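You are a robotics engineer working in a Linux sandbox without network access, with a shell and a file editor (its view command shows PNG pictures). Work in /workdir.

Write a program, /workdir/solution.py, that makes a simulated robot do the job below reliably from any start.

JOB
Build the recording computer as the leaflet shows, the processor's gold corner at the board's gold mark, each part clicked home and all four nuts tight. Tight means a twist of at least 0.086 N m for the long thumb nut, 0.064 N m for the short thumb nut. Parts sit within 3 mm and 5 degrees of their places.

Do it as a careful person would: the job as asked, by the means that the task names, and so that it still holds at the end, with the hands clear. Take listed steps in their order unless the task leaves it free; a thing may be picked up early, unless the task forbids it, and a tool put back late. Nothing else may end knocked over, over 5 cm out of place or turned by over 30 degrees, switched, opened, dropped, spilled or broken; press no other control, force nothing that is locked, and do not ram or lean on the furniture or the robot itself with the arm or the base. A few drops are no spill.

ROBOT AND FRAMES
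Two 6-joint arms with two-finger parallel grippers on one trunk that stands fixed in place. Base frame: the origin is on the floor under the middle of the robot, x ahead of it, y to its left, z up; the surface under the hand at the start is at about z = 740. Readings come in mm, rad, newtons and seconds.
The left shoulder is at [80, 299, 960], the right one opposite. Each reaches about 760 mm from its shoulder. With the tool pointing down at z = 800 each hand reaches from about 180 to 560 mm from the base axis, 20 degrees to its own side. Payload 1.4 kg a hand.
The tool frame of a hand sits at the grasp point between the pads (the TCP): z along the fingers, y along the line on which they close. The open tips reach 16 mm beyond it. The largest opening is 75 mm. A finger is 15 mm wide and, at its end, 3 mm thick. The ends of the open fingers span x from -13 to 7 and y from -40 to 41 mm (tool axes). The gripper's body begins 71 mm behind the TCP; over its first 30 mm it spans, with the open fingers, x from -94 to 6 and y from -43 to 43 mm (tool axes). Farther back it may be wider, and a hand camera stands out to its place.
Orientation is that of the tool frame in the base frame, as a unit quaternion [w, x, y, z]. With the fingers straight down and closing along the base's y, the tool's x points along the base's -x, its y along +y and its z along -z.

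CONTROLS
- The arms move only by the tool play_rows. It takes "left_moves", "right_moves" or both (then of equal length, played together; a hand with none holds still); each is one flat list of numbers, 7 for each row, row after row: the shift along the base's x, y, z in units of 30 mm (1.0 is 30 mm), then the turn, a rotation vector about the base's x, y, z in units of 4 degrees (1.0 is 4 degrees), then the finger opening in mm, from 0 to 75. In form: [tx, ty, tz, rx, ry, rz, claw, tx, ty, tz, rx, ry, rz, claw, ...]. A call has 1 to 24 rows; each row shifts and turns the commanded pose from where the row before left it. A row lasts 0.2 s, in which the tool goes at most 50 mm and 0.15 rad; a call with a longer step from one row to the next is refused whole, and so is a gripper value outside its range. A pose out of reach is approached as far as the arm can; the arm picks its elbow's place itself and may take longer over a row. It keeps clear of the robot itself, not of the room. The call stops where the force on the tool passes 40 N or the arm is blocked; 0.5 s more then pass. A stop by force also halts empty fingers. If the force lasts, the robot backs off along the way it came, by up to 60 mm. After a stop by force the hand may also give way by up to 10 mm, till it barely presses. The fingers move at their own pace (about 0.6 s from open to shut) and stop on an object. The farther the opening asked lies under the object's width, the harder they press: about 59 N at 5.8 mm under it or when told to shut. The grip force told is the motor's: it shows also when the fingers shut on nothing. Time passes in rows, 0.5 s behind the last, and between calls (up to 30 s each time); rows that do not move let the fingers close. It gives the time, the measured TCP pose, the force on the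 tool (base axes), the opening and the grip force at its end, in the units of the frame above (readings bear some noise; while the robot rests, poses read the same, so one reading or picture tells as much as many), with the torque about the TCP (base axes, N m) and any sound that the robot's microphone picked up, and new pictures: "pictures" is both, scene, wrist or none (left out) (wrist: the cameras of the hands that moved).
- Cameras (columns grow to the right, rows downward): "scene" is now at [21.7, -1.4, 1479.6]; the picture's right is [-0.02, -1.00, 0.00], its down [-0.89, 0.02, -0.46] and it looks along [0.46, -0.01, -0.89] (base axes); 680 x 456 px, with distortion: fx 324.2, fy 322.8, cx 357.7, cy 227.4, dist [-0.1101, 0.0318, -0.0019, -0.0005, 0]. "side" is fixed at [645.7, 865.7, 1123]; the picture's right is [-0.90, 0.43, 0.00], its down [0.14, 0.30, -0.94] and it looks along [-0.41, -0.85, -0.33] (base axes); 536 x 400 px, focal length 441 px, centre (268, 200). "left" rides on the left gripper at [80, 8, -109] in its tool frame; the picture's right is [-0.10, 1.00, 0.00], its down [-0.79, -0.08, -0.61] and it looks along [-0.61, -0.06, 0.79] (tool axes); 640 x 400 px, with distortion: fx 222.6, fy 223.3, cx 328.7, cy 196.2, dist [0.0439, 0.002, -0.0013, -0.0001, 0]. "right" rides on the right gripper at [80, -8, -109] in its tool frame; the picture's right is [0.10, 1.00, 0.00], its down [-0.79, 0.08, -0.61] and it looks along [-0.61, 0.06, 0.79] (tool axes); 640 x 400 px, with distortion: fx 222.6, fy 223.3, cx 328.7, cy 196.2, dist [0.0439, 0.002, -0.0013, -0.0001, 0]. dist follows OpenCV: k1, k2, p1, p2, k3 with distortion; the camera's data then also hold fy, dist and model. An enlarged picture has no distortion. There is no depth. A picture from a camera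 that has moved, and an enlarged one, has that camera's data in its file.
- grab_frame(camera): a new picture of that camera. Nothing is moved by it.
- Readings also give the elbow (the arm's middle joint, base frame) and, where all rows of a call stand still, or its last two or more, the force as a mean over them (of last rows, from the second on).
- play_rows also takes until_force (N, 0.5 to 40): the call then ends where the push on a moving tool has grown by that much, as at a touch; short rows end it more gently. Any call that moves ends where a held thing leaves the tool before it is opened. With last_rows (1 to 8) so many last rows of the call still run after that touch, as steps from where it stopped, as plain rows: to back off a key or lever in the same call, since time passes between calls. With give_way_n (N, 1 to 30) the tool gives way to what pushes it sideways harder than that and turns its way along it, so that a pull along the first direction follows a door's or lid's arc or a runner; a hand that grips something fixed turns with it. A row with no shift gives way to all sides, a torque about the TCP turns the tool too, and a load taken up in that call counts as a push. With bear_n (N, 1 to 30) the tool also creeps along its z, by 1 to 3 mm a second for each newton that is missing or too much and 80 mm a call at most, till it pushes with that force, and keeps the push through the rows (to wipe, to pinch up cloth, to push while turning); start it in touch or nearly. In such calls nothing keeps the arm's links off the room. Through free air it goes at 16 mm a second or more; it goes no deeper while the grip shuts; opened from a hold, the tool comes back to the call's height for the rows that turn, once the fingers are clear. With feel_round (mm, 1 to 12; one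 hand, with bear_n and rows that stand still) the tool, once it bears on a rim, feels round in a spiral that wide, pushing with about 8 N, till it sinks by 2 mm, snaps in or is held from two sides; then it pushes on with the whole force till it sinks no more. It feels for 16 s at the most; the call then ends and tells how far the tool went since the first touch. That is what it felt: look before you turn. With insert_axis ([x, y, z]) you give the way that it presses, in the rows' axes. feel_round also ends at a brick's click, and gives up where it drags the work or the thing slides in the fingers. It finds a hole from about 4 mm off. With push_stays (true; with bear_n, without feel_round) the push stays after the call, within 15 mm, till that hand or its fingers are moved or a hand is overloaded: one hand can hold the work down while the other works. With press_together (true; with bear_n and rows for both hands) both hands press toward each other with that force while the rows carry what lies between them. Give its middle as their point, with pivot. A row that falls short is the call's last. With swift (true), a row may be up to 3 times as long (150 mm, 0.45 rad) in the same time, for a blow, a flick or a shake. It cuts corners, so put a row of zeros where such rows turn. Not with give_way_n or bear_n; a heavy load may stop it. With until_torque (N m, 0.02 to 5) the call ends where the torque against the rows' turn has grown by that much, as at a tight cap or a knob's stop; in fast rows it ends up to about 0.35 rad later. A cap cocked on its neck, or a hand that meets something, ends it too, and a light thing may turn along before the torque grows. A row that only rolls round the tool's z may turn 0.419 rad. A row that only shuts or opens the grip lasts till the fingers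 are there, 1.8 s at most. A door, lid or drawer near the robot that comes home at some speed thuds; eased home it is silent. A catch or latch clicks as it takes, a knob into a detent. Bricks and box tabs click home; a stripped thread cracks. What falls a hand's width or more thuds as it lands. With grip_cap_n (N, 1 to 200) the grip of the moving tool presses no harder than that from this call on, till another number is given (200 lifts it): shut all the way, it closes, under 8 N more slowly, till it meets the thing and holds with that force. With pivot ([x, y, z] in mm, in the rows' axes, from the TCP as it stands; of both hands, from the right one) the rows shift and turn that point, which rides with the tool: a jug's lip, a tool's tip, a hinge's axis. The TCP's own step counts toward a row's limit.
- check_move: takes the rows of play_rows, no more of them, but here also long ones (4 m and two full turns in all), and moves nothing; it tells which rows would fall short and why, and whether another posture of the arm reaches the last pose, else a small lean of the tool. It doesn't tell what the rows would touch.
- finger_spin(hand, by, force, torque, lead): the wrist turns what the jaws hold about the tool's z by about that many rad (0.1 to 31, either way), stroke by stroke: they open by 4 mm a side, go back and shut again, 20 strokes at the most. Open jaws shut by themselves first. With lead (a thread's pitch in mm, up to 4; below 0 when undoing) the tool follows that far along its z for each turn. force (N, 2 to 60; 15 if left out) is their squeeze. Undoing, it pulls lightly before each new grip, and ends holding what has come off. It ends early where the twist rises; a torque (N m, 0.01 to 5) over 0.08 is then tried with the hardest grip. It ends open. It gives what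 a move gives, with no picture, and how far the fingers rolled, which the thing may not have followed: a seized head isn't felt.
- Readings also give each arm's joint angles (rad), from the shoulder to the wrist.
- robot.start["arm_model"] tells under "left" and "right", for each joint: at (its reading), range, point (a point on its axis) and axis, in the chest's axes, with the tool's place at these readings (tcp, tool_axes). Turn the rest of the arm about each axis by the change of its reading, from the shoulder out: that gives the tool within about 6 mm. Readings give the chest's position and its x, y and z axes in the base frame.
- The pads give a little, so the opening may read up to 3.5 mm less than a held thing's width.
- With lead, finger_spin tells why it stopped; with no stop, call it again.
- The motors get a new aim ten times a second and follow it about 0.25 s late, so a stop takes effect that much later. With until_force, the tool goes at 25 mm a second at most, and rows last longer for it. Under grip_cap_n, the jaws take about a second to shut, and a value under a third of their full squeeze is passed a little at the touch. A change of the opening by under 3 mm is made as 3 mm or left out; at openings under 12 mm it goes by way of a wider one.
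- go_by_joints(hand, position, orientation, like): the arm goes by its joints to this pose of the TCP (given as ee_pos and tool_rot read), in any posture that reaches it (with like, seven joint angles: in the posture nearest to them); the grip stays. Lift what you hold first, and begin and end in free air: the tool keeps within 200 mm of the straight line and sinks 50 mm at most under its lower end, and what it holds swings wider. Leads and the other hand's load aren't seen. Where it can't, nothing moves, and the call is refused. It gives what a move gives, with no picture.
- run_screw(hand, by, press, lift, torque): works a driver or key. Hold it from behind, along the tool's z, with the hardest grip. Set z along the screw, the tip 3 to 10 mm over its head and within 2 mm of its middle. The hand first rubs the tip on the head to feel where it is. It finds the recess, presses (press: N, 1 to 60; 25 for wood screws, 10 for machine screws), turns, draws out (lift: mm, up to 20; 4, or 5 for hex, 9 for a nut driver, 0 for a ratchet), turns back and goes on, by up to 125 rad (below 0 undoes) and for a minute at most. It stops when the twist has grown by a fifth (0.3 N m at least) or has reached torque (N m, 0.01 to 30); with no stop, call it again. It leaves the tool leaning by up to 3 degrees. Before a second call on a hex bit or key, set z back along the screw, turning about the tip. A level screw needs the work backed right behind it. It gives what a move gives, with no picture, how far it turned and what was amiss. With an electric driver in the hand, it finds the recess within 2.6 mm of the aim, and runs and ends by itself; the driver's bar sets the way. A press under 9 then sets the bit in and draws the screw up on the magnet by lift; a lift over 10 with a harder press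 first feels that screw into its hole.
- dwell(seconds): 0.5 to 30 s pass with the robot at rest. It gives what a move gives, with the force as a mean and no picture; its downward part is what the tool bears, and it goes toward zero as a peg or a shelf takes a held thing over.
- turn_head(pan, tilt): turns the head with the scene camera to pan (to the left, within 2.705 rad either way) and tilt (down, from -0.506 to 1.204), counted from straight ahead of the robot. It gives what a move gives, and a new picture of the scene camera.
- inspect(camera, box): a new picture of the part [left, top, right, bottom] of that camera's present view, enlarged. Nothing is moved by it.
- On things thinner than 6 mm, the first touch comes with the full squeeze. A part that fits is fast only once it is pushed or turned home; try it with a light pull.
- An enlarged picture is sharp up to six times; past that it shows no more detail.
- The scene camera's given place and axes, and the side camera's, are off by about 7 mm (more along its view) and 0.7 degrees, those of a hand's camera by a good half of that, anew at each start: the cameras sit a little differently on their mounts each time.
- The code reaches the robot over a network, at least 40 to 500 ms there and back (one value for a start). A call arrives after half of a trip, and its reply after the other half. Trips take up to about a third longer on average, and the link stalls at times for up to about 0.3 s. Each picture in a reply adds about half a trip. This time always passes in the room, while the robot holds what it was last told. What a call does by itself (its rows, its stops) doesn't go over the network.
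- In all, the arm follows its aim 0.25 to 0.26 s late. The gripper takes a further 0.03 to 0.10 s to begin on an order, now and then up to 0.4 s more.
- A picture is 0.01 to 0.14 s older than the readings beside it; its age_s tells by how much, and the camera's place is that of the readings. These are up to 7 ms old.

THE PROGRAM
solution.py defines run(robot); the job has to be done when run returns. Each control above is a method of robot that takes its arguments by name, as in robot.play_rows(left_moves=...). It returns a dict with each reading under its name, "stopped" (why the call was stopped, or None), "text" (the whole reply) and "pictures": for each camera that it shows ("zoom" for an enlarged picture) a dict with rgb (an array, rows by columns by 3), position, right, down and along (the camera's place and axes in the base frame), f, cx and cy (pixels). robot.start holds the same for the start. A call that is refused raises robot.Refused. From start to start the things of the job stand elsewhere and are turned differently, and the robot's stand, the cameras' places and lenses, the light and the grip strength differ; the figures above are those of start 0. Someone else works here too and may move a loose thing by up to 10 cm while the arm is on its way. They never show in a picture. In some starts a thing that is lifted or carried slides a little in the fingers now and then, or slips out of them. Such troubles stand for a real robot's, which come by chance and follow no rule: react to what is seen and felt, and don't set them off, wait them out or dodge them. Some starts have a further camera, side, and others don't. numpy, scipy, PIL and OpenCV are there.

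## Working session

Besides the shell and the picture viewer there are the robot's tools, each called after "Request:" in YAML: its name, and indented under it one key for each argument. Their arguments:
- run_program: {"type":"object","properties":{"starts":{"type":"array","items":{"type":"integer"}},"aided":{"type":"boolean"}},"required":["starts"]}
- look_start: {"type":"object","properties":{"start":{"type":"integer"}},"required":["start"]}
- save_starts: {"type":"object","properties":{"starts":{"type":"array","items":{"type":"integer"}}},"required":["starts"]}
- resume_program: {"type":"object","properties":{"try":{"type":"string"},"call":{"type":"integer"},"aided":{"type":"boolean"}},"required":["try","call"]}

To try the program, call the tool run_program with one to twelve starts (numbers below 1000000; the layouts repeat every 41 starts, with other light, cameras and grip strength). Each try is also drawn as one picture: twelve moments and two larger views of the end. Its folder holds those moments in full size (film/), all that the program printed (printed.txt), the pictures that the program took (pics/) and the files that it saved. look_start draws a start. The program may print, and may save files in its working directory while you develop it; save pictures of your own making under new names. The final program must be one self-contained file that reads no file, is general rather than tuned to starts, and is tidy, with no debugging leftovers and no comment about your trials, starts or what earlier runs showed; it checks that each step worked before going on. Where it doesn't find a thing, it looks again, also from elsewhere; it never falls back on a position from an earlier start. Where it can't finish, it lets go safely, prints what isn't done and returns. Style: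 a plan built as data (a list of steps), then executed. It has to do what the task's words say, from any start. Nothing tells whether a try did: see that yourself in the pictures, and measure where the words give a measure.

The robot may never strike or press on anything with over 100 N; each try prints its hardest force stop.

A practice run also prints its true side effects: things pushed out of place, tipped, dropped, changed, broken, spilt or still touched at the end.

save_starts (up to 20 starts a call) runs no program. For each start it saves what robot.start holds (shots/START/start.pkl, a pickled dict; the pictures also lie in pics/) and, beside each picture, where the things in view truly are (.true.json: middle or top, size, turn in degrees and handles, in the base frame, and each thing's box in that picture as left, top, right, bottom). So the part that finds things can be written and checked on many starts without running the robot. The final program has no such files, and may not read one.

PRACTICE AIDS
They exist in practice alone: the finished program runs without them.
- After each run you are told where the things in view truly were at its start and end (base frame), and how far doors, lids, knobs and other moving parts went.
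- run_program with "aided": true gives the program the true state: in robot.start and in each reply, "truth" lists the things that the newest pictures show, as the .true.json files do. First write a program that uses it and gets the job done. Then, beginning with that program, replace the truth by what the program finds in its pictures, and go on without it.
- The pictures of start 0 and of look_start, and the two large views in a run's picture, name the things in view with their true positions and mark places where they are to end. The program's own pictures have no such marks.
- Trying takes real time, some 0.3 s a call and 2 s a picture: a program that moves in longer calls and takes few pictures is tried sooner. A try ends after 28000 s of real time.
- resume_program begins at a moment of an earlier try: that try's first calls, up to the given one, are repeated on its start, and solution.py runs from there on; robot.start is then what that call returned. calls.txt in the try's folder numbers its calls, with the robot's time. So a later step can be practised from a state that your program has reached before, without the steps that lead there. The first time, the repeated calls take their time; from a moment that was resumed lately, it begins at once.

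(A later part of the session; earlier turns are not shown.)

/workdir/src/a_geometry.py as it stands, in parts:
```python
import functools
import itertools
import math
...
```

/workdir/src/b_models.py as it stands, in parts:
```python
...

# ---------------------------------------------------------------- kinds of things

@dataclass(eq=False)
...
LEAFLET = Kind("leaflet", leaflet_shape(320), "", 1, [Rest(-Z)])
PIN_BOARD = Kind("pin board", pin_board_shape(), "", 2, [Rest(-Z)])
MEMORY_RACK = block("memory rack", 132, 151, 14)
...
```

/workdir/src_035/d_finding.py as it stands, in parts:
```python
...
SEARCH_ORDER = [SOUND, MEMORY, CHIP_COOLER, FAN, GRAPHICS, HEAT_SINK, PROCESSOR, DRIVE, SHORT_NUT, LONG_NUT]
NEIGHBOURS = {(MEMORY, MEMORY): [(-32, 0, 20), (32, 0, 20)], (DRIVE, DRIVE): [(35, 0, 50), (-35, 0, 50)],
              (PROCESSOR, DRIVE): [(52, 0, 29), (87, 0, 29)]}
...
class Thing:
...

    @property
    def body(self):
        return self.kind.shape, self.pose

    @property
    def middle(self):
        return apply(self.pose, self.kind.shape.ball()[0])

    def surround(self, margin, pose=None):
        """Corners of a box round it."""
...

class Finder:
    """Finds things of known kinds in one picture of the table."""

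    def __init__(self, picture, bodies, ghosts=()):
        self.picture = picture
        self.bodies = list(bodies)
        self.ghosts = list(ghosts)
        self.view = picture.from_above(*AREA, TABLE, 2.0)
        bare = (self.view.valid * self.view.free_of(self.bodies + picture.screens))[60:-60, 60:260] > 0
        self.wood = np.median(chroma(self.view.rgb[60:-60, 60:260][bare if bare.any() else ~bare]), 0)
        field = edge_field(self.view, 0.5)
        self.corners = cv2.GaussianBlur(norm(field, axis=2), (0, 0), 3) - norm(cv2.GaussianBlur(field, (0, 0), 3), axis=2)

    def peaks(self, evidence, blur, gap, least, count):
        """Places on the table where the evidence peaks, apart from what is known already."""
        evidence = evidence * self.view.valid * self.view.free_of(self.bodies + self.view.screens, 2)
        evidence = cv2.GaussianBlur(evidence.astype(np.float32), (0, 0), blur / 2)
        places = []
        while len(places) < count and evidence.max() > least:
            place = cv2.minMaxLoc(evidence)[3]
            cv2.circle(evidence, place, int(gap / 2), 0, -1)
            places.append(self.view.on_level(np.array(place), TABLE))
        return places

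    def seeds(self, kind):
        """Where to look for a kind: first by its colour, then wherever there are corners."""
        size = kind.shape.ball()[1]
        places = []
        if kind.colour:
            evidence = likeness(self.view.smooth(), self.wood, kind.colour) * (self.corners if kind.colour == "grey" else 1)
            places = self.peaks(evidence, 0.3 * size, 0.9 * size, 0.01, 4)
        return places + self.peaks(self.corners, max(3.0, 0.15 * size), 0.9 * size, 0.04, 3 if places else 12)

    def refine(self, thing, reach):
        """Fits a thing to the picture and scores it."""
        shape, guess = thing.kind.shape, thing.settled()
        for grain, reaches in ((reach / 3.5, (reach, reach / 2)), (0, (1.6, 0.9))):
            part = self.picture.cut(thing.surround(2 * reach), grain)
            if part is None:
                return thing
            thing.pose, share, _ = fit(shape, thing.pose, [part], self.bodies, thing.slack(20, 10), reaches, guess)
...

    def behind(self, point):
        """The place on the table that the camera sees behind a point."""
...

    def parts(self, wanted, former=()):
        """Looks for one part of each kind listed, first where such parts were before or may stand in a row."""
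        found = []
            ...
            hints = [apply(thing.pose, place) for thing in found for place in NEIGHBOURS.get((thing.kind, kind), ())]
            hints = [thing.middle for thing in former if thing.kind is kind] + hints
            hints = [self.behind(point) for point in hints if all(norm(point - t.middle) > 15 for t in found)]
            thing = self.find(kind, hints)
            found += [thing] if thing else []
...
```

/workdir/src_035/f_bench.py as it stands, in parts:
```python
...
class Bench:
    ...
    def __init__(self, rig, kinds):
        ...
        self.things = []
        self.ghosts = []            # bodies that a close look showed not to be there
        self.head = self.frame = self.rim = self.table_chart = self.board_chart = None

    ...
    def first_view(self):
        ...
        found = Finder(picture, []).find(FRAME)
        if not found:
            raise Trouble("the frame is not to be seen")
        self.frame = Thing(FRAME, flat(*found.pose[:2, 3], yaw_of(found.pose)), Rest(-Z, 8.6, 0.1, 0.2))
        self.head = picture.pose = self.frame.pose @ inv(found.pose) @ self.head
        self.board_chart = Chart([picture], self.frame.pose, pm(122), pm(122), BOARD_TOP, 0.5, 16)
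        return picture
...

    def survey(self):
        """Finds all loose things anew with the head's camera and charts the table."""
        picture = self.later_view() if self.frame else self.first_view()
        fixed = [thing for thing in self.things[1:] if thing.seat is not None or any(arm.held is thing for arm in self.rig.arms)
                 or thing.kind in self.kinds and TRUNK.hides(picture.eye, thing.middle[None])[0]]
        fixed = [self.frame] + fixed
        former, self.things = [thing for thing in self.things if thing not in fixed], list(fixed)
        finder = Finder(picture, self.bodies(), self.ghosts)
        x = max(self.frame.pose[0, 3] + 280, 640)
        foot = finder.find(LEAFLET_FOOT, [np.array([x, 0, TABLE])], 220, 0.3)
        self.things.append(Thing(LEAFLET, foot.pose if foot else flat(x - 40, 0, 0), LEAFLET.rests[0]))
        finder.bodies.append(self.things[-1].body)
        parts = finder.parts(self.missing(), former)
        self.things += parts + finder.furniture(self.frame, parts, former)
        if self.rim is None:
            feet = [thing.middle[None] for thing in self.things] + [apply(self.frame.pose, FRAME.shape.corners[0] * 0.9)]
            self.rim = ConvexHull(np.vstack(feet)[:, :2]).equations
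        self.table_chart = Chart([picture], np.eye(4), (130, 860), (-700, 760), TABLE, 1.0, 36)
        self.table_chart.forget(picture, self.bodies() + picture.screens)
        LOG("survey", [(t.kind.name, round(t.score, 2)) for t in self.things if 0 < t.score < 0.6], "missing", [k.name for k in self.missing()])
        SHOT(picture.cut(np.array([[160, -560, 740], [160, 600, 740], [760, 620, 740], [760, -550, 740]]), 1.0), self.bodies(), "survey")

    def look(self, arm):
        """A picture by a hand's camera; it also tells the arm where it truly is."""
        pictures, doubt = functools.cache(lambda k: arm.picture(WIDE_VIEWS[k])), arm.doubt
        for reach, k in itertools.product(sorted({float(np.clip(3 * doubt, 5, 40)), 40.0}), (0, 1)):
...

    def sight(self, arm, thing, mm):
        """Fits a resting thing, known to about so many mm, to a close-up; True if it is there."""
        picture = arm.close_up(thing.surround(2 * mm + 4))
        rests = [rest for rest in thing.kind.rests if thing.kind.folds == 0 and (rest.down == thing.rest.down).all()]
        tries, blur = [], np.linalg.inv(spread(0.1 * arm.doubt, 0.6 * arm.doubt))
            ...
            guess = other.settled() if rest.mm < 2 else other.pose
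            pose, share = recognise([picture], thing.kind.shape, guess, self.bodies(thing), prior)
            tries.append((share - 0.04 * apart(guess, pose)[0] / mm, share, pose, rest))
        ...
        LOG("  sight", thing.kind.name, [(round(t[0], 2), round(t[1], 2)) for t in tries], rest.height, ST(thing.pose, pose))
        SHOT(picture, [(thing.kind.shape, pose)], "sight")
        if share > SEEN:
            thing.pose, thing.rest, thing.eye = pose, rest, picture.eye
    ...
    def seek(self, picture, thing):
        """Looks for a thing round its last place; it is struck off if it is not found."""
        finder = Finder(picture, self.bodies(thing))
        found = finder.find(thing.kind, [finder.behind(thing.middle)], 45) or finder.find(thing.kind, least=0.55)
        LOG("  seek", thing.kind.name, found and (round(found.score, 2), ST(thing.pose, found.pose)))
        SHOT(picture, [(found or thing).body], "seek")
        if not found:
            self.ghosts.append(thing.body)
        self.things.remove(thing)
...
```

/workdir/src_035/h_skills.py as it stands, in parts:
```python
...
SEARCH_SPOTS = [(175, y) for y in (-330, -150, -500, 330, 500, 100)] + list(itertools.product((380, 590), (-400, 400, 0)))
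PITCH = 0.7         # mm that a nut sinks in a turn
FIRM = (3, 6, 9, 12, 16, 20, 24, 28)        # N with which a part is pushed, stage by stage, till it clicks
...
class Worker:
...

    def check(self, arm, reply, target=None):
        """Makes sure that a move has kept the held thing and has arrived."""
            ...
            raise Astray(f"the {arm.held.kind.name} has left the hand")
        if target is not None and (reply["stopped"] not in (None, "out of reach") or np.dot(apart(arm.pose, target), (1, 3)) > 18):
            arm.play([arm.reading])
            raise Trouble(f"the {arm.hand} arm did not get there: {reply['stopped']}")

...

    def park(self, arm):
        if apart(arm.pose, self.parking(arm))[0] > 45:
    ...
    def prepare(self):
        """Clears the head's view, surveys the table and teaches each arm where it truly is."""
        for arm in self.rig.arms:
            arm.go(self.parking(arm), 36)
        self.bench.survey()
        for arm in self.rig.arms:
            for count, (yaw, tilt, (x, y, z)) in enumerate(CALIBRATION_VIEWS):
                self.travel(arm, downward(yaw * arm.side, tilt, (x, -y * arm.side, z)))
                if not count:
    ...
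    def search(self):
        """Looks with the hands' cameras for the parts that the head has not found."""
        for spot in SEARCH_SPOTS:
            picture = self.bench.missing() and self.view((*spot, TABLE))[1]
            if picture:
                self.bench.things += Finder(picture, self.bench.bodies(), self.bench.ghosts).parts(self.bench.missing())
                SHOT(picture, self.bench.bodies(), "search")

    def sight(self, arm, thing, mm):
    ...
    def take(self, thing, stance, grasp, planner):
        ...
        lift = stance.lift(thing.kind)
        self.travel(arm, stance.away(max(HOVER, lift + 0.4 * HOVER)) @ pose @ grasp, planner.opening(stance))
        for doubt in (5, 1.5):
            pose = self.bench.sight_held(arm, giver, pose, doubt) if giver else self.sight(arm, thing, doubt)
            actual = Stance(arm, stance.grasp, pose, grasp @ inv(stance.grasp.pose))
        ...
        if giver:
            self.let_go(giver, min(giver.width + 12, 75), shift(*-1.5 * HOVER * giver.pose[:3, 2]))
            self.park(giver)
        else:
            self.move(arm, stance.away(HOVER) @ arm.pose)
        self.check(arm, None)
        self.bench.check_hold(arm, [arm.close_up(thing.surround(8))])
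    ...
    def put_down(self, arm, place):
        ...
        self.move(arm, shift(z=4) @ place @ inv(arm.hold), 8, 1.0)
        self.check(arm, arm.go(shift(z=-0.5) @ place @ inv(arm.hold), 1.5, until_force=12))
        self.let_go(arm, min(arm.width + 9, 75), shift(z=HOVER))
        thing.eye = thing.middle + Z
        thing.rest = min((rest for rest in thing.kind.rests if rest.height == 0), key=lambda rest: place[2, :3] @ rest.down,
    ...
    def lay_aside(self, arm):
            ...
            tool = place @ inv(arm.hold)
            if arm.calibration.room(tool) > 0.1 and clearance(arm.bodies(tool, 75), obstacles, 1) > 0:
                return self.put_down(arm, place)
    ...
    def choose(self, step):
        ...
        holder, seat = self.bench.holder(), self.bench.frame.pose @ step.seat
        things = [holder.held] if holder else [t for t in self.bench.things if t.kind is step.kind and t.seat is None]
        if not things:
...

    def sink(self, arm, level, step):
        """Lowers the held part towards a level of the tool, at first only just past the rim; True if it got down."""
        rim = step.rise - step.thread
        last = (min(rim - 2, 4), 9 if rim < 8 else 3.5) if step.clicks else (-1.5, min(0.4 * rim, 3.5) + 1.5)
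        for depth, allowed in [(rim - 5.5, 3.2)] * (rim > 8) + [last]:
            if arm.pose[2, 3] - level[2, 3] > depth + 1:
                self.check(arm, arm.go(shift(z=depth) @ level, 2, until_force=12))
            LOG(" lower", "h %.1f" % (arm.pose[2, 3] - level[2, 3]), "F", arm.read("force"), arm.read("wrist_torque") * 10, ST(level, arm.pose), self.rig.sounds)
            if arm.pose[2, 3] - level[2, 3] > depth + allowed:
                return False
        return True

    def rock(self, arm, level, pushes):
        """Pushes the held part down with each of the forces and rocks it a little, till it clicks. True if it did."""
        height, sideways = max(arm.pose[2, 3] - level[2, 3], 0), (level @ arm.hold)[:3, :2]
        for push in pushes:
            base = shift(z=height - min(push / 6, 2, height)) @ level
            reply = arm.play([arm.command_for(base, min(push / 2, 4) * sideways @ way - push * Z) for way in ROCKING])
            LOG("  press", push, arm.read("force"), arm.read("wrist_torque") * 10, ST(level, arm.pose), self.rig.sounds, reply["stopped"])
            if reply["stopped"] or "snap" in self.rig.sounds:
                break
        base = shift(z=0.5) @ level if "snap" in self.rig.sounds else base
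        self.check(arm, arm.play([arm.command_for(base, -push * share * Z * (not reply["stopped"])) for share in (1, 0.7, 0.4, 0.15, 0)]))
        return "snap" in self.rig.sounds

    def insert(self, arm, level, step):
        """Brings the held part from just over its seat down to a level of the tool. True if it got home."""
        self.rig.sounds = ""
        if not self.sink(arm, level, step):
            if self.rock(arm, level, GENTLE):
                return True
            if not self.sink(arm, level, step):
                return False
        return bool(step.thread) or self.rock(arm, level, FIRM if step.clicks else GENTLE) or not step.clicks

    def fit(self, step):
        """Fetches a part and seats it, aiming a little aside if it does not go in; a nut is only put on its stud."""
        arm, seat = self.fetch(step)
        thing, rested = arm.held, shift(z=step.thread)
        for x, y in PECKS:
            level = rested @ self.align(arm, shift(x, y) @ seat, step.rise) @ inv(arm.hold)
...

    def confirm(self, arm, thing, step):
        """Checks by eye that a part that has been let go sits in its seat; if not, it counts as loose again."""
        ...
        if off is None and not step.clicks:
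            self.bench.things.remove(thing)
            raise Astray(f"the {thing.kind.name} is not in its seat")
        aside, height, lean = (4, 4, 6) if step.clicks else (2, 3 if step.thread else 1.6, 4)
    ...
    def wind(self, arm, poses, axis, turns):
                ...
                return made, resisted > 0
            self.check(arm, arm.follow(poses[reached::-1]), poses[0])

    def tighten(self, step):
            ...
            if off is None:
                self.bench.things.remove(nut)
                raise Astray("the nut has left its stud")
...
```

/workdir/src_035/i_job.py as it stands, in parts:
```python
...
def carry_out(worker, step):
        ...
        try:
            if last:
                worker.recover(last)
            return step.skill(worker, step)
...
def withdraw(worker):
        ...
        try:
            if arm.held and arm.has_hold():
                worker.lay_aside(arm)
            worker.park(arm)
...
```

```bash
cd /workdir; cat > /tmp/e2.py <<'E'
exec(open('/tmp/ed1.py').read())
p='/workdir/src/d_finding.py'; s=open(p).read()
a=s.index('class Finder:'); b=s.index('    def behind(self, point):')
s=s[:a]+'''class Finder:
    """Finds things of known kinds in one picture of the table. Ghosts are bodies that a close look showed not to be there."""

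    def __init__(self, picture, bodies, ghosts=()):
        self.picture = picture
        self.bodies = list(bodies)
        self.ghosts = list(ghosts)
        self.view = picture.from_above(*AREA, TABLE, 2.0)
        bare = (self.view.valid * self.view.free_of(self.bodies + picture.screens))[60:-60, 60:260] > 0
        self.wood = np.median(chroma(self.view.rgb[60:-60, 60:260][bare if bare.any() else ~bare]), 0)
        field = edge_field(self.view, 0.5)
        self.corners = cv2.GaussianBlur(norm(field, axis=2), (0, 0), 3) - norm(cv2.GaussianBlur(field, (0, 0), 3), axis=2)

    def interest(self, view, margin=0):
        """How much each pixel of a view counts in the search; what is known already does not."""
        return view.valid * view.free_of(self.bodies + view.screens, margin)

    def peaks(self, evidence, blur, gap, least, count):
        """Places on the table where the evidence peaks."""
        evidence = cv2.GaussianBlur((evidence * self.interest(self.view, 2)).astype(np.float32), (0, 0), blur / 2)
        places = []
        while len(places) < count and evidence.max() > least:
            place = cv2.minMaxLoc(evidence)[3]
            cv2.circle(evidence, place, int(gap / 2), 0, -1)
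            places.append(self.view.on_level(np.array(place), TABLE))
        return places

    def seeds(self, kind):
        """Where to look for a kind: first by its colour, then wherever there are corners."""
        size = kind.shape.ball()[1]
        places = []
        if kind.colour:
            evidence = likeness(self.view.smooth(), self.wood, kind.colour) * (self.corners if kind.colour == "grey" else 1)
            places = self.peaks(evidence, 0.3 * size, 0.9 * size, 0.01, 4)
        return places + self.peaks(self.corners, max(3.0, 0.15 * size), 0.9 * size, 0.04, 3 if places else 12)

    def refine(self, thing, reach):
        """Fits a thing to the picture and scores it."""
        shape, guess = thing.kind.shape, thing.settled()
        for grain, reaches in ((reach / 3.5, (reach, reach / 2)), (0, (1.6, 0.9))):
            part = self.picture.cut(thing.surround(2 * reach), grain)
            if part is None:
                return thing
            thing.pose, share, _ = fit(shape, thing.pose, [part], self.bodies, thing.slack(20, 10), reaches, guess)
        colour = colour_share(part, self.wood, shape, thing.pose, self.bodies)
        telling = thing.kind.colour or (thing.kind is LONG_NUT and abs(thing.rest.down[2]) < 0.9)
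        haunted = sum(other is shape and norm(thing.middle - apply(T, shape.ball()[0])) < 14 for other, T in self.ghosts)
        thing.score = share * (0.5 + 0.5 * colour if telling else 1.0) - 0.04 * thing.rest.rare - 0.15 * haunted
        return thing

    def near(self, kind, seed, radius, rests, fineness=28, count=4):
        """The best match of a kind within a radius of a place on the table; so many likely ones are fitted."""
        middle, size = kind.shape.ball()
        cell = float(np.clip(size / fineness, 1.0, 4.0))
        tries = []
        for rest in rests:
            folds = (kind.folds or 1000) if abs(rest.down[2]) > 0.995 else 1
            yaws = np.linspace(0, 2 * PI / folds, int(np.ceil(2.6 * size / cell / folds)), endpoint=False)
            poses = [kind.resting(rest, yaw) for yaw in yaws]
            x, y, _ = self.view.on_level(self.view.project(seed), apply(poses[0], middle)[2])
            found = hunt(self.picture, self.wood, kind.shape, [shift(x, y) @ T for T in poses], radius, cell, self.interest)
            others = [entry for entry in found if apart(entry[1], found[0][1])[1] > 40]
            tries += [(score, Thing(kind, pose, rest, eye=self.picture.eye)) for score, pose in found[:1] + others[:1]]
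        tries.sort(key=lambda entry: -entry[0])
        things = [self.refine(thing, 2.2 * cell) for score, thing in tries[:count] if score > 0.7 * tries[0][0]]
        taken = [apply(T, middle) for shape, T in self.bodies if shape is kind.shape]
        return best_of(thing for thing in things if all(norm(thing.middle - place) > 14 for place in taken))

    def find(self, kind, hints=(), radius=None, least=0.46):
        """The best match of a kind, or None; it looks at the hinted places first. It counts as known from then on."""
        seeds = list(hints) + ([] if radius else self.seeds(kind))
        best = None
        for rare, seed in itertools.product((False, True), seeds):
            rests = [rest for rest in kind.rests if rest.rare == rare]
            best = best_of([best, self.near(kind, seed, radius or 0.5 * kind.shape.ball()[1] + 14, rests)], least)
            if best and best.score > (0.58 if kind.colour or radius else 0.8):
                break
        if best:
            self.bodies.append(best.body)
        return best

    def confirms(self, thing, others):
        """Whether a thing still lies among the others as it did."""
        finder = copy.copy(self)
        finder.bodies = self.bodies + [other.body for other in others if other is not thing]
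        seen = finder.refine(Thing(thing.kind, thing.pose, thing.rest), 2.5)
        return seen.score > 0.44 and abs(self.picture.project(seen.surround(0)) - self.picture.project(thing.surround(0))).max() < 9

'''+s[b:]
s=s.replace('''    def parts(self, wanted, former=()):
        """Looks for one part of each kind listed, first where such parts were before or may stand in a row."""''','''    def parts(self, wanted):
        """Looks for one part of each kind listed, first where such parts may stand in a row."""''')
s=s.replace('''            hints = [thing.middle for thing in former if thing.kind is kind] + hints
''','')
s=s.replace('''class Finder:''','''def best_of(things, least=0.0):
    return max((thing for thing in things if thing and thing.score > least), key=lambda thing: thing.score, default=None)


class Finder:''')
s+='''

class StrayFinder(Finder):
    """Finds a part that has fallen or has been moved: it may lie on the frame or a rack, or lean on something.

    Given an earlier view from the same place, it heeds only what has changed since.
    """

    def __init__(self, picture, bodies, ghosts, earlier=None):
        super().__init__(picture, bodies, ghosts)
        self.changed = np.ones(self.view.valid.shape, np.float32)
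        if earlier:
            now, then = self.view.smooth(), earlier.smooth()
            then = then * np.median((now + 1) / (then + 1), (0, 1))
            change = contrast(now - then, (now + then).mean(2, keepdims=True) / 2)
            self.changed = cv2.dilate(np.clip((change - 0.07) / 0.08, 0, 1).astype(np.float32), np.ones((5, 5)))

    def interest(self, view, margin=0):
        parts = [body for body in self.bodies if body[0] not in FLOORS]
        changed = self.view.plan_view(view.grid, tuple(view.size), self.changed)[0]
        return changed * view.valid * view.free_of(parts + view.screens, margin)

    def evidence(self, kind):
        colours = [likeness(self.view.smooth(), self.wood, colour) for colour in kind.shape.spots]
        return np.max(colours[:1] if kind in (MEMORY, FAN) else colours, 0)

    def lodge(self, thing):
        """Brings a thing nearer to the camera till it is clear of all else, and gives the gap that is left."""
        way = (self.picture.eye - thing.middle) / (self.picture.eye - thing.middle)[2]
        for height in range(0, 100, 3):
            gap = clearance([(thing.kind.shape, shift(*way * height) @ thing.pose)], self.bodies, 12)
            if gap > -2.5 or thing.rest.height:
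                break
        if height:
            thing.pose, thing.rest = shift(*way * height) @ thing.pose, Rest(thing.rest.down, height, 12, 5, True)
        return gap

    def refine(self, thing, reach):
        gap = self.lodge(thing)
        super().refine(thing, reach)
        if thing.rest.mm > 4:
            thing.rest = Rest(-thing.pose[2, :3], apply(thing.pose, thing.kind.shape.wire)[:, 2].min() - TABLE, 6, 5, True)
            thing.score -= 0.1 * (gap > 10)
        covered = 1 - self.view.free_of([thing.body], 1)
        around = cv2.dilate(covered, np.ones((25, 25))) * self.evidence(thing.kind) * self.interest(self.view)
        explained = ((around * covered).sum() + 1) / (around.sum() + 1)
        thing.score *= (0.7 + 0.3 * explained) * (0.5 + 0.5 * (self.changed * covered).sum() / (covered.sum() + 1))
        return thing

    def stray(self, kind, hint=None, reach=np.inf):
        """The best match of a kind, within a reach of the hinted place and the nearer to it the better; or None."""
        size = kind.shape.ball()[1]
        away = 0 if hint is None else norm(self.view.on_level(np.mgrid[:self.view.size[0], :self.view.size[1]].T, TABLE)
                                           - self.behind(hint), axis=2)
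        evidence = self.evidence(kind) * (0.3 + np.clip(self.corners / 0.15, 0, 0.7)) * (away < reach) / (1 + (away / 200) ** 2)
        seeds = self.peaks(evidence, 0.3 * size, 0.9 * size, 0.008, 6)
        plain = [self.near(kind, seed, 0.5 * size + 14, kind.rests) for seed in seeds]
        order = np.argsort([0.03 * k - (thing.score if thing else 0) for k, thing in enumerate(plain)])
        best = best_of(plain)
        for k in order[:3]:
            best = best_of([best, self.near(kind, seeds[k], 0.5 * size + 14, kind.leanings, 18, 12)])
            if best and best.score > 0.55:
                break
        LOG("  stray", kind.name, [round(t.score, 2) for t in plain if t], best and (round(best.score, 2), best.middle, best.rest.down, best.rest.height))
        if best and best.score > 0.4:
            self.bodies.append(best.body)
            return best
'''
s=s.replace('''NEIGHBOURS = {''','''FLOORS = [kind.shape for kind in (FRAME, MEMORY_RACK, CARD_RACK, STAND, PIN_BOARD)]
NEIGHBOURS = {''')
open(p,'w').write(s)
sub('a_geometry.py','import functools\n','import copy\nimport functools\n')

p='/workdir/src/f_bench.py'; s=open(p).read()
a=s.index('    def survey(self):'); b=s.index('        if self.rim is None:')
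s=s[:a]+'''    def survey(self):
        """Finds all loose things with the head's camera, anew where they are not as they were, and charts the table."""
        picture = self.later_view() if self.frame else self.first_view()
        DUMP("survey", picture, self.things, self.lost, self.ghosts, self.frame, self.kinds, self.earlier and self.earlier.rgb)  # dev
        held = [arm.held for arm in self.rig.arms]
        former = [thing for thing in self.things[1:] if thing.seat is None and thing not in held]
        self.things = [self.frame] + [thing for thing in self.things[1:] if thing not in former]
        finder = Finder(picture, self.bodies(), self.ghosts)
        x = max(self.frame.pose[0, 3] + 280, 640)
        foot = finder.find(LEAFLET_FOOT, [np.array([x, 0, TABLE])], 220, 0.3)
        self.things.append(Thing(LEAFLET, foot.pose if foot else flat(x - 40, 0, 0), LEAFLET.rests[0]))
        parts = [thing for thing in former if thing.kind in self.kinds]
        kept = [thing for thing in parts if hidden(picture.screens, picture.eye, thing.surround(0)).mean() > 0.4
                or finder.confirms(thing, parts)]
        self.lost += [thing for thing in parts if thing not in kept]
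        self.things += kept
        if self.earlier:
            racks = [thing.body for thing in former if thing.kind.shape in FLOORS]
            self.find_strays(StrayFinder(picture, self.bodies() + racks, self.ghosts, self.earlier))
        self.earlier = self.earlier or finder.view
        finder.bodies = self.bodies()
        self.things += finder.parts(self.missing())
        self.things += finder.furniture(self.frame, [thing for thing in self.things if thing.seat is None and thing not in held], former)
        self.lost = [thing for thing in self.lost if thing.kind in self.missing()]
'''+s[b:]
s=s.replace('''    def look(self, arm):''','''    def find_strays(self, finder, reach=np.inf):
        """Looks for the missing parts, each round the place where it was lost."""
        for kind in self.missing():
            lost = next((thing for thing in self.lost[::-1] if thing.kind is kind), None)
            found = lost and finder.stray(kind, lost.spot, reach)
            if found:
                self.things.append(found)
                self.lost.remove(lost)

    def strike_off(self, thing):
        self.things.remove(thing)
        self.lost.append(thing)

    def look(self, arm):''')
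s=s.replace('''        self.ghosts = []            # bodies that a close look showed not to be there
        self.head = self.frame = self.rim =''','''        self.lost = []              # things that have fallen or have gone from their places
        self.ghosts = []            # bodies that a close look showed not to be there
        self.head = self.frame = self.rim = self.earlier =''')
s=s.replace('''    def sight(self, arm, thing, mm):
        """Fits a resting thing, known to about so many mm, to a close-up; True if it is there."""''','''    def sight(self, arm, thing, mm, others=()):
        """Fits a resting thing, known to about so many mm, to a close-up and other pictures; True if it is there."""''')
s=s.replace('''recognise([picture], thing.kind.shape, guess, self.bodies(thing), prior)''','''recognise([picture, *others], thing.kind.shape, guess, self.bodies(thing), prior)''')
s=s.replace('''        SHOT(picture, [(thing.kind.shape, pose)], "sight")
''','''        for one in (picture, *others): SHOT(one, [(thing.kind.shape, pose)], "sight")  # dev
''')
a=s.index('        finder = Finder(picture, self.bodies(thing))'); b=s.index('        LOG("  seek"')
s=s[:a]+'''        finder = Finder(picture, self.bodies(thing))
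        found = finder.find(thing.kind, [finder.behind(thing.middle)], 45, 0.55)
        if not found or thing.rest.rare:
            found = best_of([found, StrayFinder(picture, self.bodies(thing), ()).stray(thing.kind, thing.middle, 70)], 0.48)
        DUMP("seek", picture, self.things, thing)  # dev
'''+s[b:]
s=s.replace('''        if not found:
            self.ghosts.append(thing.body)
        self.things.remove(thing)
        self.things += [found] if found else []
        return found''','''        if found:
            self.things[self.things.index(thing)] = found
        else:
            self.ghosts.append(thing.body)
            self.strike_off(thing)
        return found''')
open(p,'w').write(s)
sub('d_finding.py','''    def surround(self, margin, pose=None):''','''    @property
    def spot(self):
        """The place just over the table under it."""
        return np.r_[self.middle[:2], TABLE + 10]

    def surround(self, margin, pose=None):''')

p='/workdir/src/h_skills.py'; s=open(p).read()
a=s.index('    def check(self, arm, reply, target=None):'); b=s.index('    def park(self, arm):')
s=s[:a]+'''    def check(self, arm):
        """Makes sure that the held thing is still in the hand."""
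        if arm.held and not arm.has_hold():
            thing, arm.held, self.attempt = arm.held, None, None
            self.bench.strike_off(thing)
            raise Astray(f"the {thing.kind.name} has left the hand")

    def arrive(self, arm, reply, target):
        """Makes sure that a move through free air has arrived; if the arm has only drifted, it goes on from where it is."""
        for last in (False, True):
            self.check(arm)
            if not reply["stopped"] and np.dot(apart(arm.pose, target), (1, 3)) < 18:
                return
            LOG("  drift", ST(target, arm.pose), arm.read("force"), reply["stopped"])
            if last or reply["stopped"] or norm(arm.read("force")) > 14:
                arm.play([arm.reading])
                raise Trouble(f"the {arm.hand} arm did not get there")
            self.rig.call("dwell", seconds=3)
            arm.command, arm.trail = arm.reading, np.zeros(6)
            reply = arm.go(target, 5, until_force=14)

    def move(self, arm, target, pace=8.0, mm=None):
        """A short, straight move; it ends within so many mm if these are given."""
        self.arrive(arm, arm.go(target, pace), target)
        if mm:
            arm.settle(target, mm)

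    def travel(self, arm, target, opening=None, alone=True):
        """Goes to a pose on a way clear of all things; the other arm makes room first."""
        other = self.other(arm)
        if alone and not other.held:
            self.park(other)
        arm.trail, arm.opening = np.zeros(6), arm.opening if opening is None else opening
        way = find_way(arm, target, self.bench.bodies(arm.held) + other.bodies(other.pose))
        LOG(" travel", arm.hand, len(way), target[:3, 3], "tilt %.0f" % np.degrees(np.arccos(np.clip(-target[2, 2], -1, 1))))
        if DROP(arm, [tool_pose(arm.side, q) for q in way]): self.check(arm)  # dev
        self.arrive(arm, arm.play([tool_pose(arm.side, q) for q in way]), target)
        if len(way) > 10 and np.dot(apart(arm.command, arm.reading), (1, 3)) > 5:
            arm.command = arm.reading

'''+s[b:]
s=s.replace('''        for spot in SEARCH_SPOTS:
            picture = self.bench.missing() and self.view((*spot, TABLE))[1]
            if picture:
                self.bench.things += Finder(picture, self.bench.bodies(), self.bench.ghosts).parts(self.bench.missing())
                SHOT(picture, self.bench.bodies(), "search")
''','''        bench = self.bench
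        spots = [thing.spot[:2] + offset for thing in bench.lost for offset in AROUND] + SEARCH_SPOTS
        for spot in spots:
            picture = bench.missing() and self.view((*spot, TABLE))[1]
            if picture:
                DUMP("search", picture, bench.things, bench.lost)  # dev
                bench.things += Finder(picture, bench.bodies(), bench.ghosts).parts(bench.missing(), 0.55)
                bench.find_strays(StrayFinder(picture, bench.bodies(), bench.ghosts), 200)
                SHOT(picture, bench.bodies(), "search")
''')
s=s.replace('''PITCH = 0.7''','''AROUND = [(0, 0), (-90, 0), (70, 70), (70, -70)]
PITCH = 0.7''')
s=s.replace('''    def sight(self, arm, thing, mm):
        """Finds a resting thing precisely with a hand's camera, and gives its pose."""
        picture = self.bench.look(arm)
        if not self.bench.sight(arm, thing, mm):''','''    def sight(self, arm, thing, mm, others=()):
        """Finds a resting thing precisely with a hand's camera, and gives its pose."""
        picture = self.bench.look(arm)
        if not (self.bench.sight(arm, thing, mm, others) or others and self.bench.sight(arm, thing, mm)):''')
s=s.replace('''        self.travel(arm, stance.away(max(HOVER, lift + 0.4 * HOVER)) @ pose @ grasp, planner.opening(stance))
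        for doubt in (5, 1.5):
            pose = self.bench.sight_held(arm, giver, pose, doubt) if giver else self.sight(arm, thing, doubt)''','''        afar = [self.bench.head_view(thing.surround(12))] if thing.rest.mm > 2 and not giver else []
        self.travel(arm, stance.away(max(HOVER, lift + 0.4 * HOVER)) @ pose @ grasp, planner.opening(stance))
        for doubt in (5, 1.5):
            pose = self.bench.sight_held(arm, giver, pose, doubt) if giver else self.sight(arm, thing, doubt, afar)''')
s=s.replace('''            self.let_go(giver, min(giver.width + 12, 75), shift(*-1.5 * HOVER * giver.pose[:3, 2]))
            self.park(giver)''','''            giver.held = None
            giver.grip(min(giver.width + 12, 75))
            giver.go(giver.pose @ shift(z=-1.5 * HOVER), 8)
            self.park(giver)''')
s=s.replace("self.check(arm, None)","self.check(arm)")
s=s.replace('''        self.check(arm, arm.go(shift(z=-0.5) @ place @ inv(arm.hold), 1.5, until_force=12))
''','''        arm.go(shift(z=-0.5) @ place @ inv(arm.hold), 1.5, until_force=12)
        self.check(arm)
''')
s=s.replace('''            if arm.calibration.room(tool) > 0.1 and clearance(arm.bodies(tool, 75), obstacles, 1) > 0:''','''            if (arm.calibration.room(tool) > 0.1 and clearance(arm.bodies(tool, 75), obstacles, 1) > 0
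                    and clearance([(thing.kind.shape, place)], self.bench.bodies(thing), 12) > 10):''')
s=s.replace('''        things = [holder.held] if holder else''','''        if holder and holder.held.kind is not step.kind: holder.held = holder.grip(75) and self.bench.strike_off(holder.held); raise Astray("wrong part")  # dev
        things = [holder.held] if holder else''')
a=s.index('    def sink(self, arm, level, step):'); b=s.index('    def confirm(self, arm, thing, step):')
s=s[:a]+'''    def sink(self, arm, level, step):
        """Lowers the held part towards a level of the tool, at first only just past the rim; True if it got down."""
        rim = step.rise - step.thread
        last = (min(rim - 2, 4), 9 if rim < 8 else max(3.5, rim - 10)) if step.clicks else (-1.5, min(0.4 * rim, 3.5) + 1.5)
        for depth, allowed in [(rim - 5.5, 3.2)] * (rim > 8) + [last]:
            if arm.pose[2, 3] - level[2, 3] > depth + 1:
                arm.go(shift(z=depth) @ level, 2, until_force=12)
                self.check(arm)
            LOG(" lower", "h %.1f" % (arm.pose[2, 3] - level[2, 3]), "F", arm.read("force"), arm.read("wrist_torque") * 10, ST(level, arm.pose), self.rig.sounds)
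            if arm.pose[2, 3] - level[2, 3] > depth + allowed:
                return False
        return True

    def rock(self, arm, level, pushes):
        """Pushes the held part down with each of the forces and rocks it a little, till it clicks. True if it did."""
        height, sideways = max(arm.pose[2, 3] - level[2, 3], 0), (level @ arm.hold)[:3, :2]
        flex = 0.95 - 0.75 * level[2, 2] ** 2
        for push in pushes:
            base = shift(z=height - min(push / 6, 2, height)) @ level
            reply = arm.play([arm.command_for(base, min(push / 2, 4) * sideways @ way - push * Z) for way in ROCKING])
            LOG("  press", push, arm.read("force"), arm.read("wrist_torque") * 10, ST(level, arm.pose), self.rig.sounds, reply["stopped"])
            if reply["stopped"] or "snap" in self.rig.sounds or norm(arm.read("force")) > 32:
                break
            height = np.clip(arm.pose[2, 3] - level[2, 3] + flex * push, min(height, 4), height)
        base = shift(z=0.5) @ level if "snap" in self.rig.sounds else base
        arm.play([arm.command_for(base, -push * share * Z * (not reply["stopped"])) for share in (1, 0.7, 0.4, 0.15, 0)])
        self.check(arm)
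        return "snap" in self.rig.sounds

    def on_stud(self, arm, seat):
        """Whether the held nut is round its stud rather than beside it."""
        pictures, frame = self.bench.views(arm, arm.held.surround(10))
        self.bench.check_hold(arm, pictures)
        LOG("  on stud", ST(frame @ seat, arm.held.pose))
        return norm((inv(frame @ seat) @ arm.held.pose)[:2, 3]) < 3.5

    def insert(self, arm, level, step):
        """Brings the held part from just over its seat down to a level of the tool. True if it got home."""
        self.rig.sounds = ""
        if not self.sink(arm, level, step):
            if self.rock(arm, level, GENTLE):
                return True
            if not self.sink(arm, level, step):
                return False
        if step.thread:
            return self.on_stud(arm, step.seat)
        return self.rock(arm, level, FIRM if step.clicks else GENTLE) or not step.clicks

    def fit(self, step):
        """Fetches a part and seats it, aiming a little aside if it does not go in; a nut is only put on its stud."""
        arm, seat = self.fetch(step)
        thing, rested = arm.held, shift(z=step.thread)
        for x, y in PECKS:
            level = rested @ self.align(arm, shift(x, y) @ seat, step.rise) @ inv(arm.hold)
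            if self.insert(arm, level, step):
                break
            self.move(arm, shift(z=step.rise + 12 - arm.pose[2, 3] + level[2, 3]) @ arm.pose, 4)
            arm.grasped = arm.hold, 1.0, arm.grasped[2]
        else:
            raise Trouble(f"the {thing.kind.name} does not go home")
        retreat = shift(z=max(HOVER, lift_for(arm.pose, thing.body)))
        arm.held, thing.seat, thing.pose = None, rested @ seat, self.bench.frame.pose @ rested @ seat
        self.let_go(arm, min(arm.grasped[2] + 8, 75), retreat)
        self.bench.follow_frame()
        self.confirm(arm, thing, step)

'''+s[b:]
s=s.replace('''            self.bench.things.remove(thing)
            raise Astray(f"the {thing.kind.name} is not in its seat")''','''            self.bench.strike_off(thing)
            raise Astray(f"the {thing.kind.name} is not in its seat")''')
s=s.replace('''                self.bench.things.remove(nut)''','''                self.bench.strike_off(nut)''')
s=s.replace('''reply["stopped"] not in (None, "out of reach")

    def wind''','''bool(reply["stopped"])

    def wind''')
s=s.replace('''self.check(arm, arm.follow(poses[reached::-1]), poses[0])''','''self.arrive(arm, arm.follow(poses[reached::-1]), poses[0])''')
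a=s.index('''        for arm in self.rig.arms:
            if arm.held and not arm.has_hold():''')
s=s[:a]+'''        for arm in self.rig.arms:
            if not arm.held and arm.opening == 0:
                arm.grip(arm.width + 10)
        if isinstance(trouble, Astray):
            self.survey()
'''
open(p,'w').write(s)
sub('d_finding.py','def parts(self, wanted):','def parts(self, wanted, least=0.46):')
sub('d_finding.py','thing = self.find(kind, hints)','thing = self.find(kind, hints, least=least)')
sub('i_job.py','''            if arm.held and arm.has_hold():
                worker.lay_aside(arm)''','''            if arm.held:
                worker.lay_aside(arm)''')
sub('i_job.py','''        while left:
''','''        while left:
            if OVERTIME(worker.rig): raise Trouble("out of time")  # dev
''')
sub('i_job.py','''        try:
            if last:''','''        if OVERTIME(worker.rig): raise Trouble("out of time")  # dev
        try:
            if last:''')
E
python /tmp/e2.py; cd src; python -c "import i_job"; grep -n "self.check(arm, " *.py; cat ../dev/t_find.py | head -30; ls ../runs | sed 's/_.*//' | uniq | tr '\n' ' '; df -h /workdir | tail -1
```

```text
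from lib import *
from d_finding import *
cv2.setNumThreads(1)
NAMES={'frame':'open computer frame','fan':'cooling fan','long nut':'long thumb nut','short nut':'short thumb nut'}
ims=[]
for s in eval(sys.argv[1]):
    M=mosaic([pic(q) for q in log(s) if q['tag']=='tile']); tr=truth(s); t0=time.time()
    f=Finder(M,[(TRUNK,np.eye(4))]); fr=f.find(FRAME); B=flat(*fr.pose[:2,3],yaw_of(fr.pose)); M.pose=B@inv(fr.pose)@M.pose; fr.pose=B
    t=[x for x in tr if 'frame' in x['name']][0]; off=np.r_[np.array(t['centre'][:2])-apply(B,[18,0,0])[:2],0]
    f=Finder(M,[(TRUNK,np.eye(4)),fr.body]); lf=f.find(LEAFLET_FOOT,[np.array([B[0,3]+280,0,TABLE])],220,0.3); lf.kind=LEAFLET; f.bodies.append(lf.body)
    P=f.parts([SOUND]+[MEMORY]*4+[CHIP_COOLER,FAN,GRAPHICS,HEAT_SINK,DRIVE,DRIVE,SHORT_NUT,SHORT_NUT,PROCESSOR,LONG_NUT,LONG_NUT]); th=[fr,lf]+P+f.furniture(fr,P); out=[]
    for x in th:
        k=x.kind; c=[t for t in tr if t['name']==NAMES.get(k.name,k.name)]; e=''
        if c:
            t=min(c,key=lambda t:norm(x.middle+off-t['centre'])); d=norm(x.middle+off-t['centre']); tilt=np.degrees(np.arccos(np.clip(x.pose[2,2],-1,1)))
            if (d>15 and not(k is DRIVE and 30<d<42)) or abs(tilt-t['tilt'])>5: e=' ERR(%.0f,%.0f/%d)'%(d,tilt,t['tilt'])
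        if e or x.score<0.6: out.append('%s %.2f%s'%(k.name,x.score,e))
    print(s,len(P),len(th),'%.0fs'%(time.time()-t0),', '.join(out),flush=True)
    pickle.dump([(x.kind.name,x.pose,x.kind.rests.index(x.rest) if x.rest in x.kind.rests else 0) for x in th],open('found%d.pkl'%s,'wb'))
    c=M.cut(np.array([[160,-520,740],[160,560,740],[760,620,740],[760,-550,740]]),1.3); ims.append(draw(c,[x.body for x in th]))
sheet(ims[:4],'/workdir/v/%s.png'%sys.argv[2],2,0.9)
002 003 004 005 006 007 008 009 010 011 012 013 014 015 016 017 018 019 020 021 022 023 024 025 026 027 028 029 030 031 032 033 034 035 036 /dev/vda        252G   14G   69G  17% /
```

```bash
cd /workdir/dev; python t_survey.py 035:13 035:8 030:6 | cut -c1-100; for r in 035_start13 035_start8 030_start6; do head -3 ../runs/$r/truth.txt | tr ';' '\n' | grep "nut" | sort -u | tr '\n' ';'; echo; done
```

```text
13 34s ['short nut'] long nut 0.76 ERR(142,89/0 at [ 199. -481.  756.]), long nut 0.76
8 31s [] long nut 0.77, long nut 0.74 ERR(219,89/0 at [ 200. -488.  756.])
6 30s [] long nut 0.79, long nut 0.55 ERR(600,90/0 at [187. 527. 756.])
 long thumb nut [278.0, -129.0, 763.0] y158.0 t0; long thumb nut [300.0, -384.0, 773.0] y-90.0 t0; short thumb nut [255.0, -493.0, 749.0] y-91.0 t90; short thumb nut [516.0, -300.0, 748.0] y77.0 t0;
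 long thumb nut [299.0, -288.0, 773.0] y-81.0 t0; long thumb nut [404.0, -274.0, 763.0] y30.0 t0; short thumb nut [305.0, -379.0, 758.0] y-85.0 t0; short thumb nut [363.0, -442.0, 748.0] y164.0 t180;
 long thumb nut [234.0, -76.0, 763.0] y155.0 t0; long thumb nut [287.0, -208.0, 748.0] y-89.0 t84; short thumb nut [369.0, -227.0, 748.0] y140.0 t0; short thumb nut [384.0, -290.0, 748.0] y64.0 t0;
```

View /workdir/v/s.png

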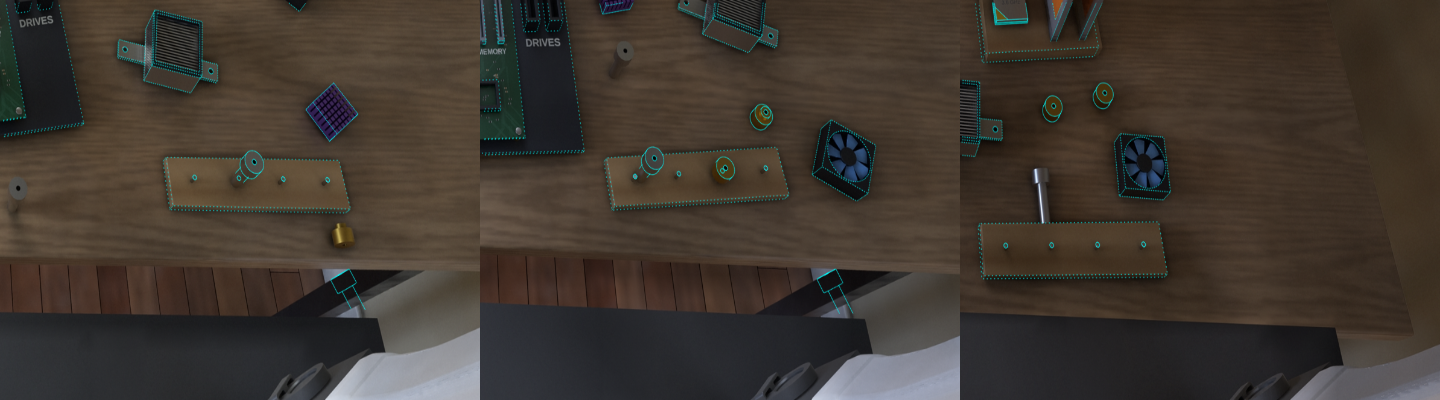

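```bash
cd /workdir; cat > /tmp/e3.py <<'E'
exec(open('/tmp/ed1.py').read())
sub('b_models.py','''# ---------------------------------------------------------------- kinds of things
''','''def brink_shape():
    """The drop before the table's near edge, as a slab just under the table's top."""
    shape = Shape(100.0)
    for y in range(-750, 750, 150):
        shape.box((-150, 0), (y, y + 150), (-2, -1), 0, 0, 0)
    return shape


# ---------------------------------------------------------------- kinds of things
''')
sub('b_models.py','''PIN_BOARD = Kind(''','''BRINK = Kind("table's edge", brink_shape(), "", 1, [Rest(-Z)])
PIN_BOARD = Kind(''')
sub('d_finding.py','''    def confirms(self, thing, others):''','''    def brink(self):
        """The table's near edge, taken to lie in the trunk's shadow unless a long line shows beyond that."""
        field, free = edge_field(self.view, 1.0)[..., 0], self.interest(self.view, 4).astype(np.float32)
        poses = [flat(x, 0, yaw) for x in np.arange(160, 300, 2.0) for yaw in rad(np.arange(-9, 9, 0.3))]
        pixels = self.view.project(np.array([apply(T, np.outer(np.arange(-550, 551, 10), Y)) for T in poses]))
        scores = sample(-field * free, pixels).sum(1) / np.maximum(sample(free, pixels).sum(1), 40)
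        LOG("  brink %.2f" % scores.max(), poses[scores.argmax()][0, 3])
        thing = Thing(BRINK, poses[scores.argmax()] if scores.max() > 0.3 else flat(120, 0, 0), BRINK.rests[0])
        self.bodies.append(thing.body)
        return thing

    def confirms(self, thing, others):''')
sub('f_bench.py','''        self.things.append(Thing(LEAFLET, foot.pose if foot else flat(x - 40, 0, 0), LEAFLET.rests[0]))
''','''        self.things += [Thing(LEAFLET, foot.pose if foot else flat(x - 40, 0, 0), LEAFLET.rests[0]), finder.brink()]
''')
sub('f_bench.py','''feet = [thing.middle[None] for thing in self.things] + [apply(self.frame.pose, FRAME.shape.corners[0] * 0.9)]
            self.rim = ConvexHull(np.vstack(feet)[:, :2]).equations''','''feet = [thing.middle for thing in self.things if thing.kind is not BRINK]
            self.rim = ConvexHull(np.vstack(feet + [apply(self.frame.pose, FRAME.shape.corners[0] * 0.9)])[:, :2]).equations''')
E
python /tmp/e3.py; cd dev; cat > t_seed.py <<'E'
from t_survey import *
import d_finding
d_finding.LOG=lambda *a: print(*a,end=' | ')
near=Finder.near
def spy(s,kind,seed,*a,**k):
    r=near(s,kind,seed,*a,**k)
    if kind.folds==0 and a[1]: print(kind.name[0],seed[:2].round().astype(int),r and '%.2f'%r.score,end='; ')
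    return r
Finder.near=spy
for a in sys.argv[1:]:
    run,s=a.split(':'); d='/workdir/runs/%s_start%s'%(run,s); print('\n==',s,end=' '); b,M=bench_of(d)
E
python t_seed.py 035:13 035:8 > /tmp/a.txt & python t_seed.py 030:6 035:19 > /tmp/b.txt; wait; cat /tmp/a.txt /tmp/b.txt | sed 's/\[ */[/g; s/  */ /g'
```

```text
== 13 brink 0.67 226.0 | s [522 -296] 0.87; s [258 -498] 0.41; s [256 -488] 0.42; s [268 -496] 0.38; s [248 -496] 0.38; s [254 -490] 0.38; s [262 -498] 0.39; s [290 -132] 0.40; l [258 -496] 0.34; l [290 -132] 0.73; l [320 -408] 0.76; l [458 664] 0.17; l [276 212] 0.20; l [416 228] 0.33; l [494 662] 0.24; l [406 354] 0.16; l [330 388] 0.15; l [254 388] 0.18; l [394 230] 0.33; l [450 712] 0.18; l [258 -496] 0.34; l [290 -132] 0.73; l [458 664] 0.17; l [276 212] 0.20; l [416 228] 0.33; l [494 662] 0.24; l [406 354] 0.16; l [330 388] 0.15; l [254 388] 0.18; l [394 230] 0.33; l [450 712] 0.18; l [432 266] 0.38; 
== 8 brink 0.70 236.0 | s [314 -396] 0.87; s [368 -454] 0.80; l [322 -316] 0.76; l [428 -296] 0.73; l [484 650] 0.21; l [532 180] 0.46; l [280 164] 0.16; l [518 648] 0.16; l [344 332] 0.24; l [478 672] 0.16; l [300 -290] 0.77; l [476 702] 0.16; l [278 340] 0.31; l [280 -266] 0.19; l [428 -296] 0.73; l [484 650] 0.21; l [532 180] 0.46; l [280 164] 0.16; l [518 648] 0.16; l [344 332] 0.24; l [478 672] 0.16; l [476 702] 0.16; l [278 340] 0.31; l [280 -266] 0.18; l [518 306] 0.23; l [372 678] 0.18; 
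== 6 brink 0.55 196.0 | s [368 -226] 0.88; s [384 -290] 0.85; l [240 -76] 0.79; l [236 366] 0.20; l [410 334] 0.26; l [308 -202] 0.51; l [262 -212] 0.49; l [216 -134] 0.21; l [410 460] 0.17; l [422 370] 0.42; l [286 560] 0.11; l [420 -152] 0.22; l [560 336] 0.30; l [264 -190] 0.50; l [236 366] 0.20; l [410 334] 0.26; l [308 -202] 0.51; l [262 -212] 0.49; l [216 -134] 0.24; l [410 460] 0.17; l [422 370] 0.42; l [286 560] 0.11; l [420 -152] 0.22; l [560 336] 0.30; l [264 -190] 0.50; l [260 -332] 0.20; 
== 19 brink 0.41 184.0 | s [362 -428] 0.89; s [292 -358] 0.32; s [288 -348] 0.33; s [302 -356] 0.30; s [282 -360] 0.31; s [284 -354] 0.31; s [268 -354] 0.48; s [276 -346] 0.32; l [266 -352] 0.79; l [244 -318] 0.85; l [266 -352] 0.79; l [452 692] 0.20; l [236 228] 0.24; l [446 720] 0.20; l [208 410] 0.18; l [408 230] 0.33; l [484 690] 0.20; l [424 298] 0.41; l [424 332] 0.37; l [228 -258] 0.22; l [424 266] 0.38; l [342 694] 0.23; 
```

```bash
cd /workdir/dev; cat > t_nut.py <<'E'
from t_survey import *
ims=[]
for run,s,kind,p,yaw in (('035',13,SHORT_NUT,(255,-493),-91),('035',19,SHORT_NUT,(290,-339),97),('030',6,LONG_NUT,(287,-208),-89),('035',9,SHORT_NUT,(386,-318),0)):
    d='/workdir/runs/%s_start%s'%(run,s)
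    try: M=pickle.load(open('/tmp/M%d.pkl'%s,'rb'))
    except: b,M=bench_of(d); M.cache={}; pickle.dump(M,open('/tmp/M%d.pkl'%s,'wb'))
    f=Finder(M,[]); seed=f.behind(np.r_[p,750]); out=[]; best=None
    for rest in kind.rests:
        t=f.near(kind,seed,22,[rest])
        part=M.cut(t.surround(5)); col=colour_share(part,f.wood,kind.shape,t.pose,[])
        out.append('%s/%d %.2f c%.2f'%(rest.down.round().astype(int),rest.height,t.score,col))
        if abs(rest.down[2])<.5 and rest.height==0: best=t
    print(s,' | '.join(out))
    c=M.cut(best.surround(14)); k=320/c.size.max()
    big=Picture(cv2.resize(c.rgb,None,fx=k,fy=k,interpolation=cv2.INTER_CUBIC),c.f*k,(c.centre+.5)*k-.5,c.pose)
    im=np.zeros((640,320,3),np.uint8); h,w=big.rgb.shape[:2]; g=(255*(big.rgb/255.)**.7).astype(np.uint8); im[:h,:w]=g
    for u in big.project(visible_edges(big,kind.shape,best.pose,[])[1]): cv2.circle(g,tuple(int(round(v)) for v in u),1,(0,255,255),-1)
    im[320:320+h,:w]=g; ims.append(im)
cv2.imwrite('/workdir/v/s.png',np.hstack(ims)[...,::-1])
E
python t_nut.py
```

```text
13 [ 0  0 -1]/0 0.29 c0.78 | [ 0  0 -1]/10 0.29 c0.66 | [0 0 1]/0 0.26 c0.75 | [0 0 1]/10 0.25 c0.76 | [1 0 0]/0 0.56 c0.49 | [1 0 0]/10 0.50 c0.42
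19 [ 0  0 -1]/0 0.32 c0.90 | [ 0  0 -1]/10 0.29 c0.81 | [0 0 1]/0 0.27 c0.80 | [0 0 1]/10 0.29 c0.82 | [1 0 0]/0 0.59 c0.60 | [1 0 0]/10 0.56 c0.58
6 [ 0  0 -1]/0 0.24 c0.71 | [ 0  0 -1]/10 0.24 c0.71 | [0 0 1]/0 0.17 c0.72 | [0 0 1]/10 0.17 c0.69 | [1 0 0]/0 0.52 c0.88 | [1 0 0]/10 0.49 c0.87
9 [ 0  0 -1]/0 0.30 c0.00 | [ 0  0 -1]/10 0.30 c0.00 | [0 0 1]/0 0.20 c0.00 | [0 0 1]/10 0.24 c0.00 | [1 0 0]/0 0.23 c0.00 | [1 0 0]/10 0.20 c0.00
```

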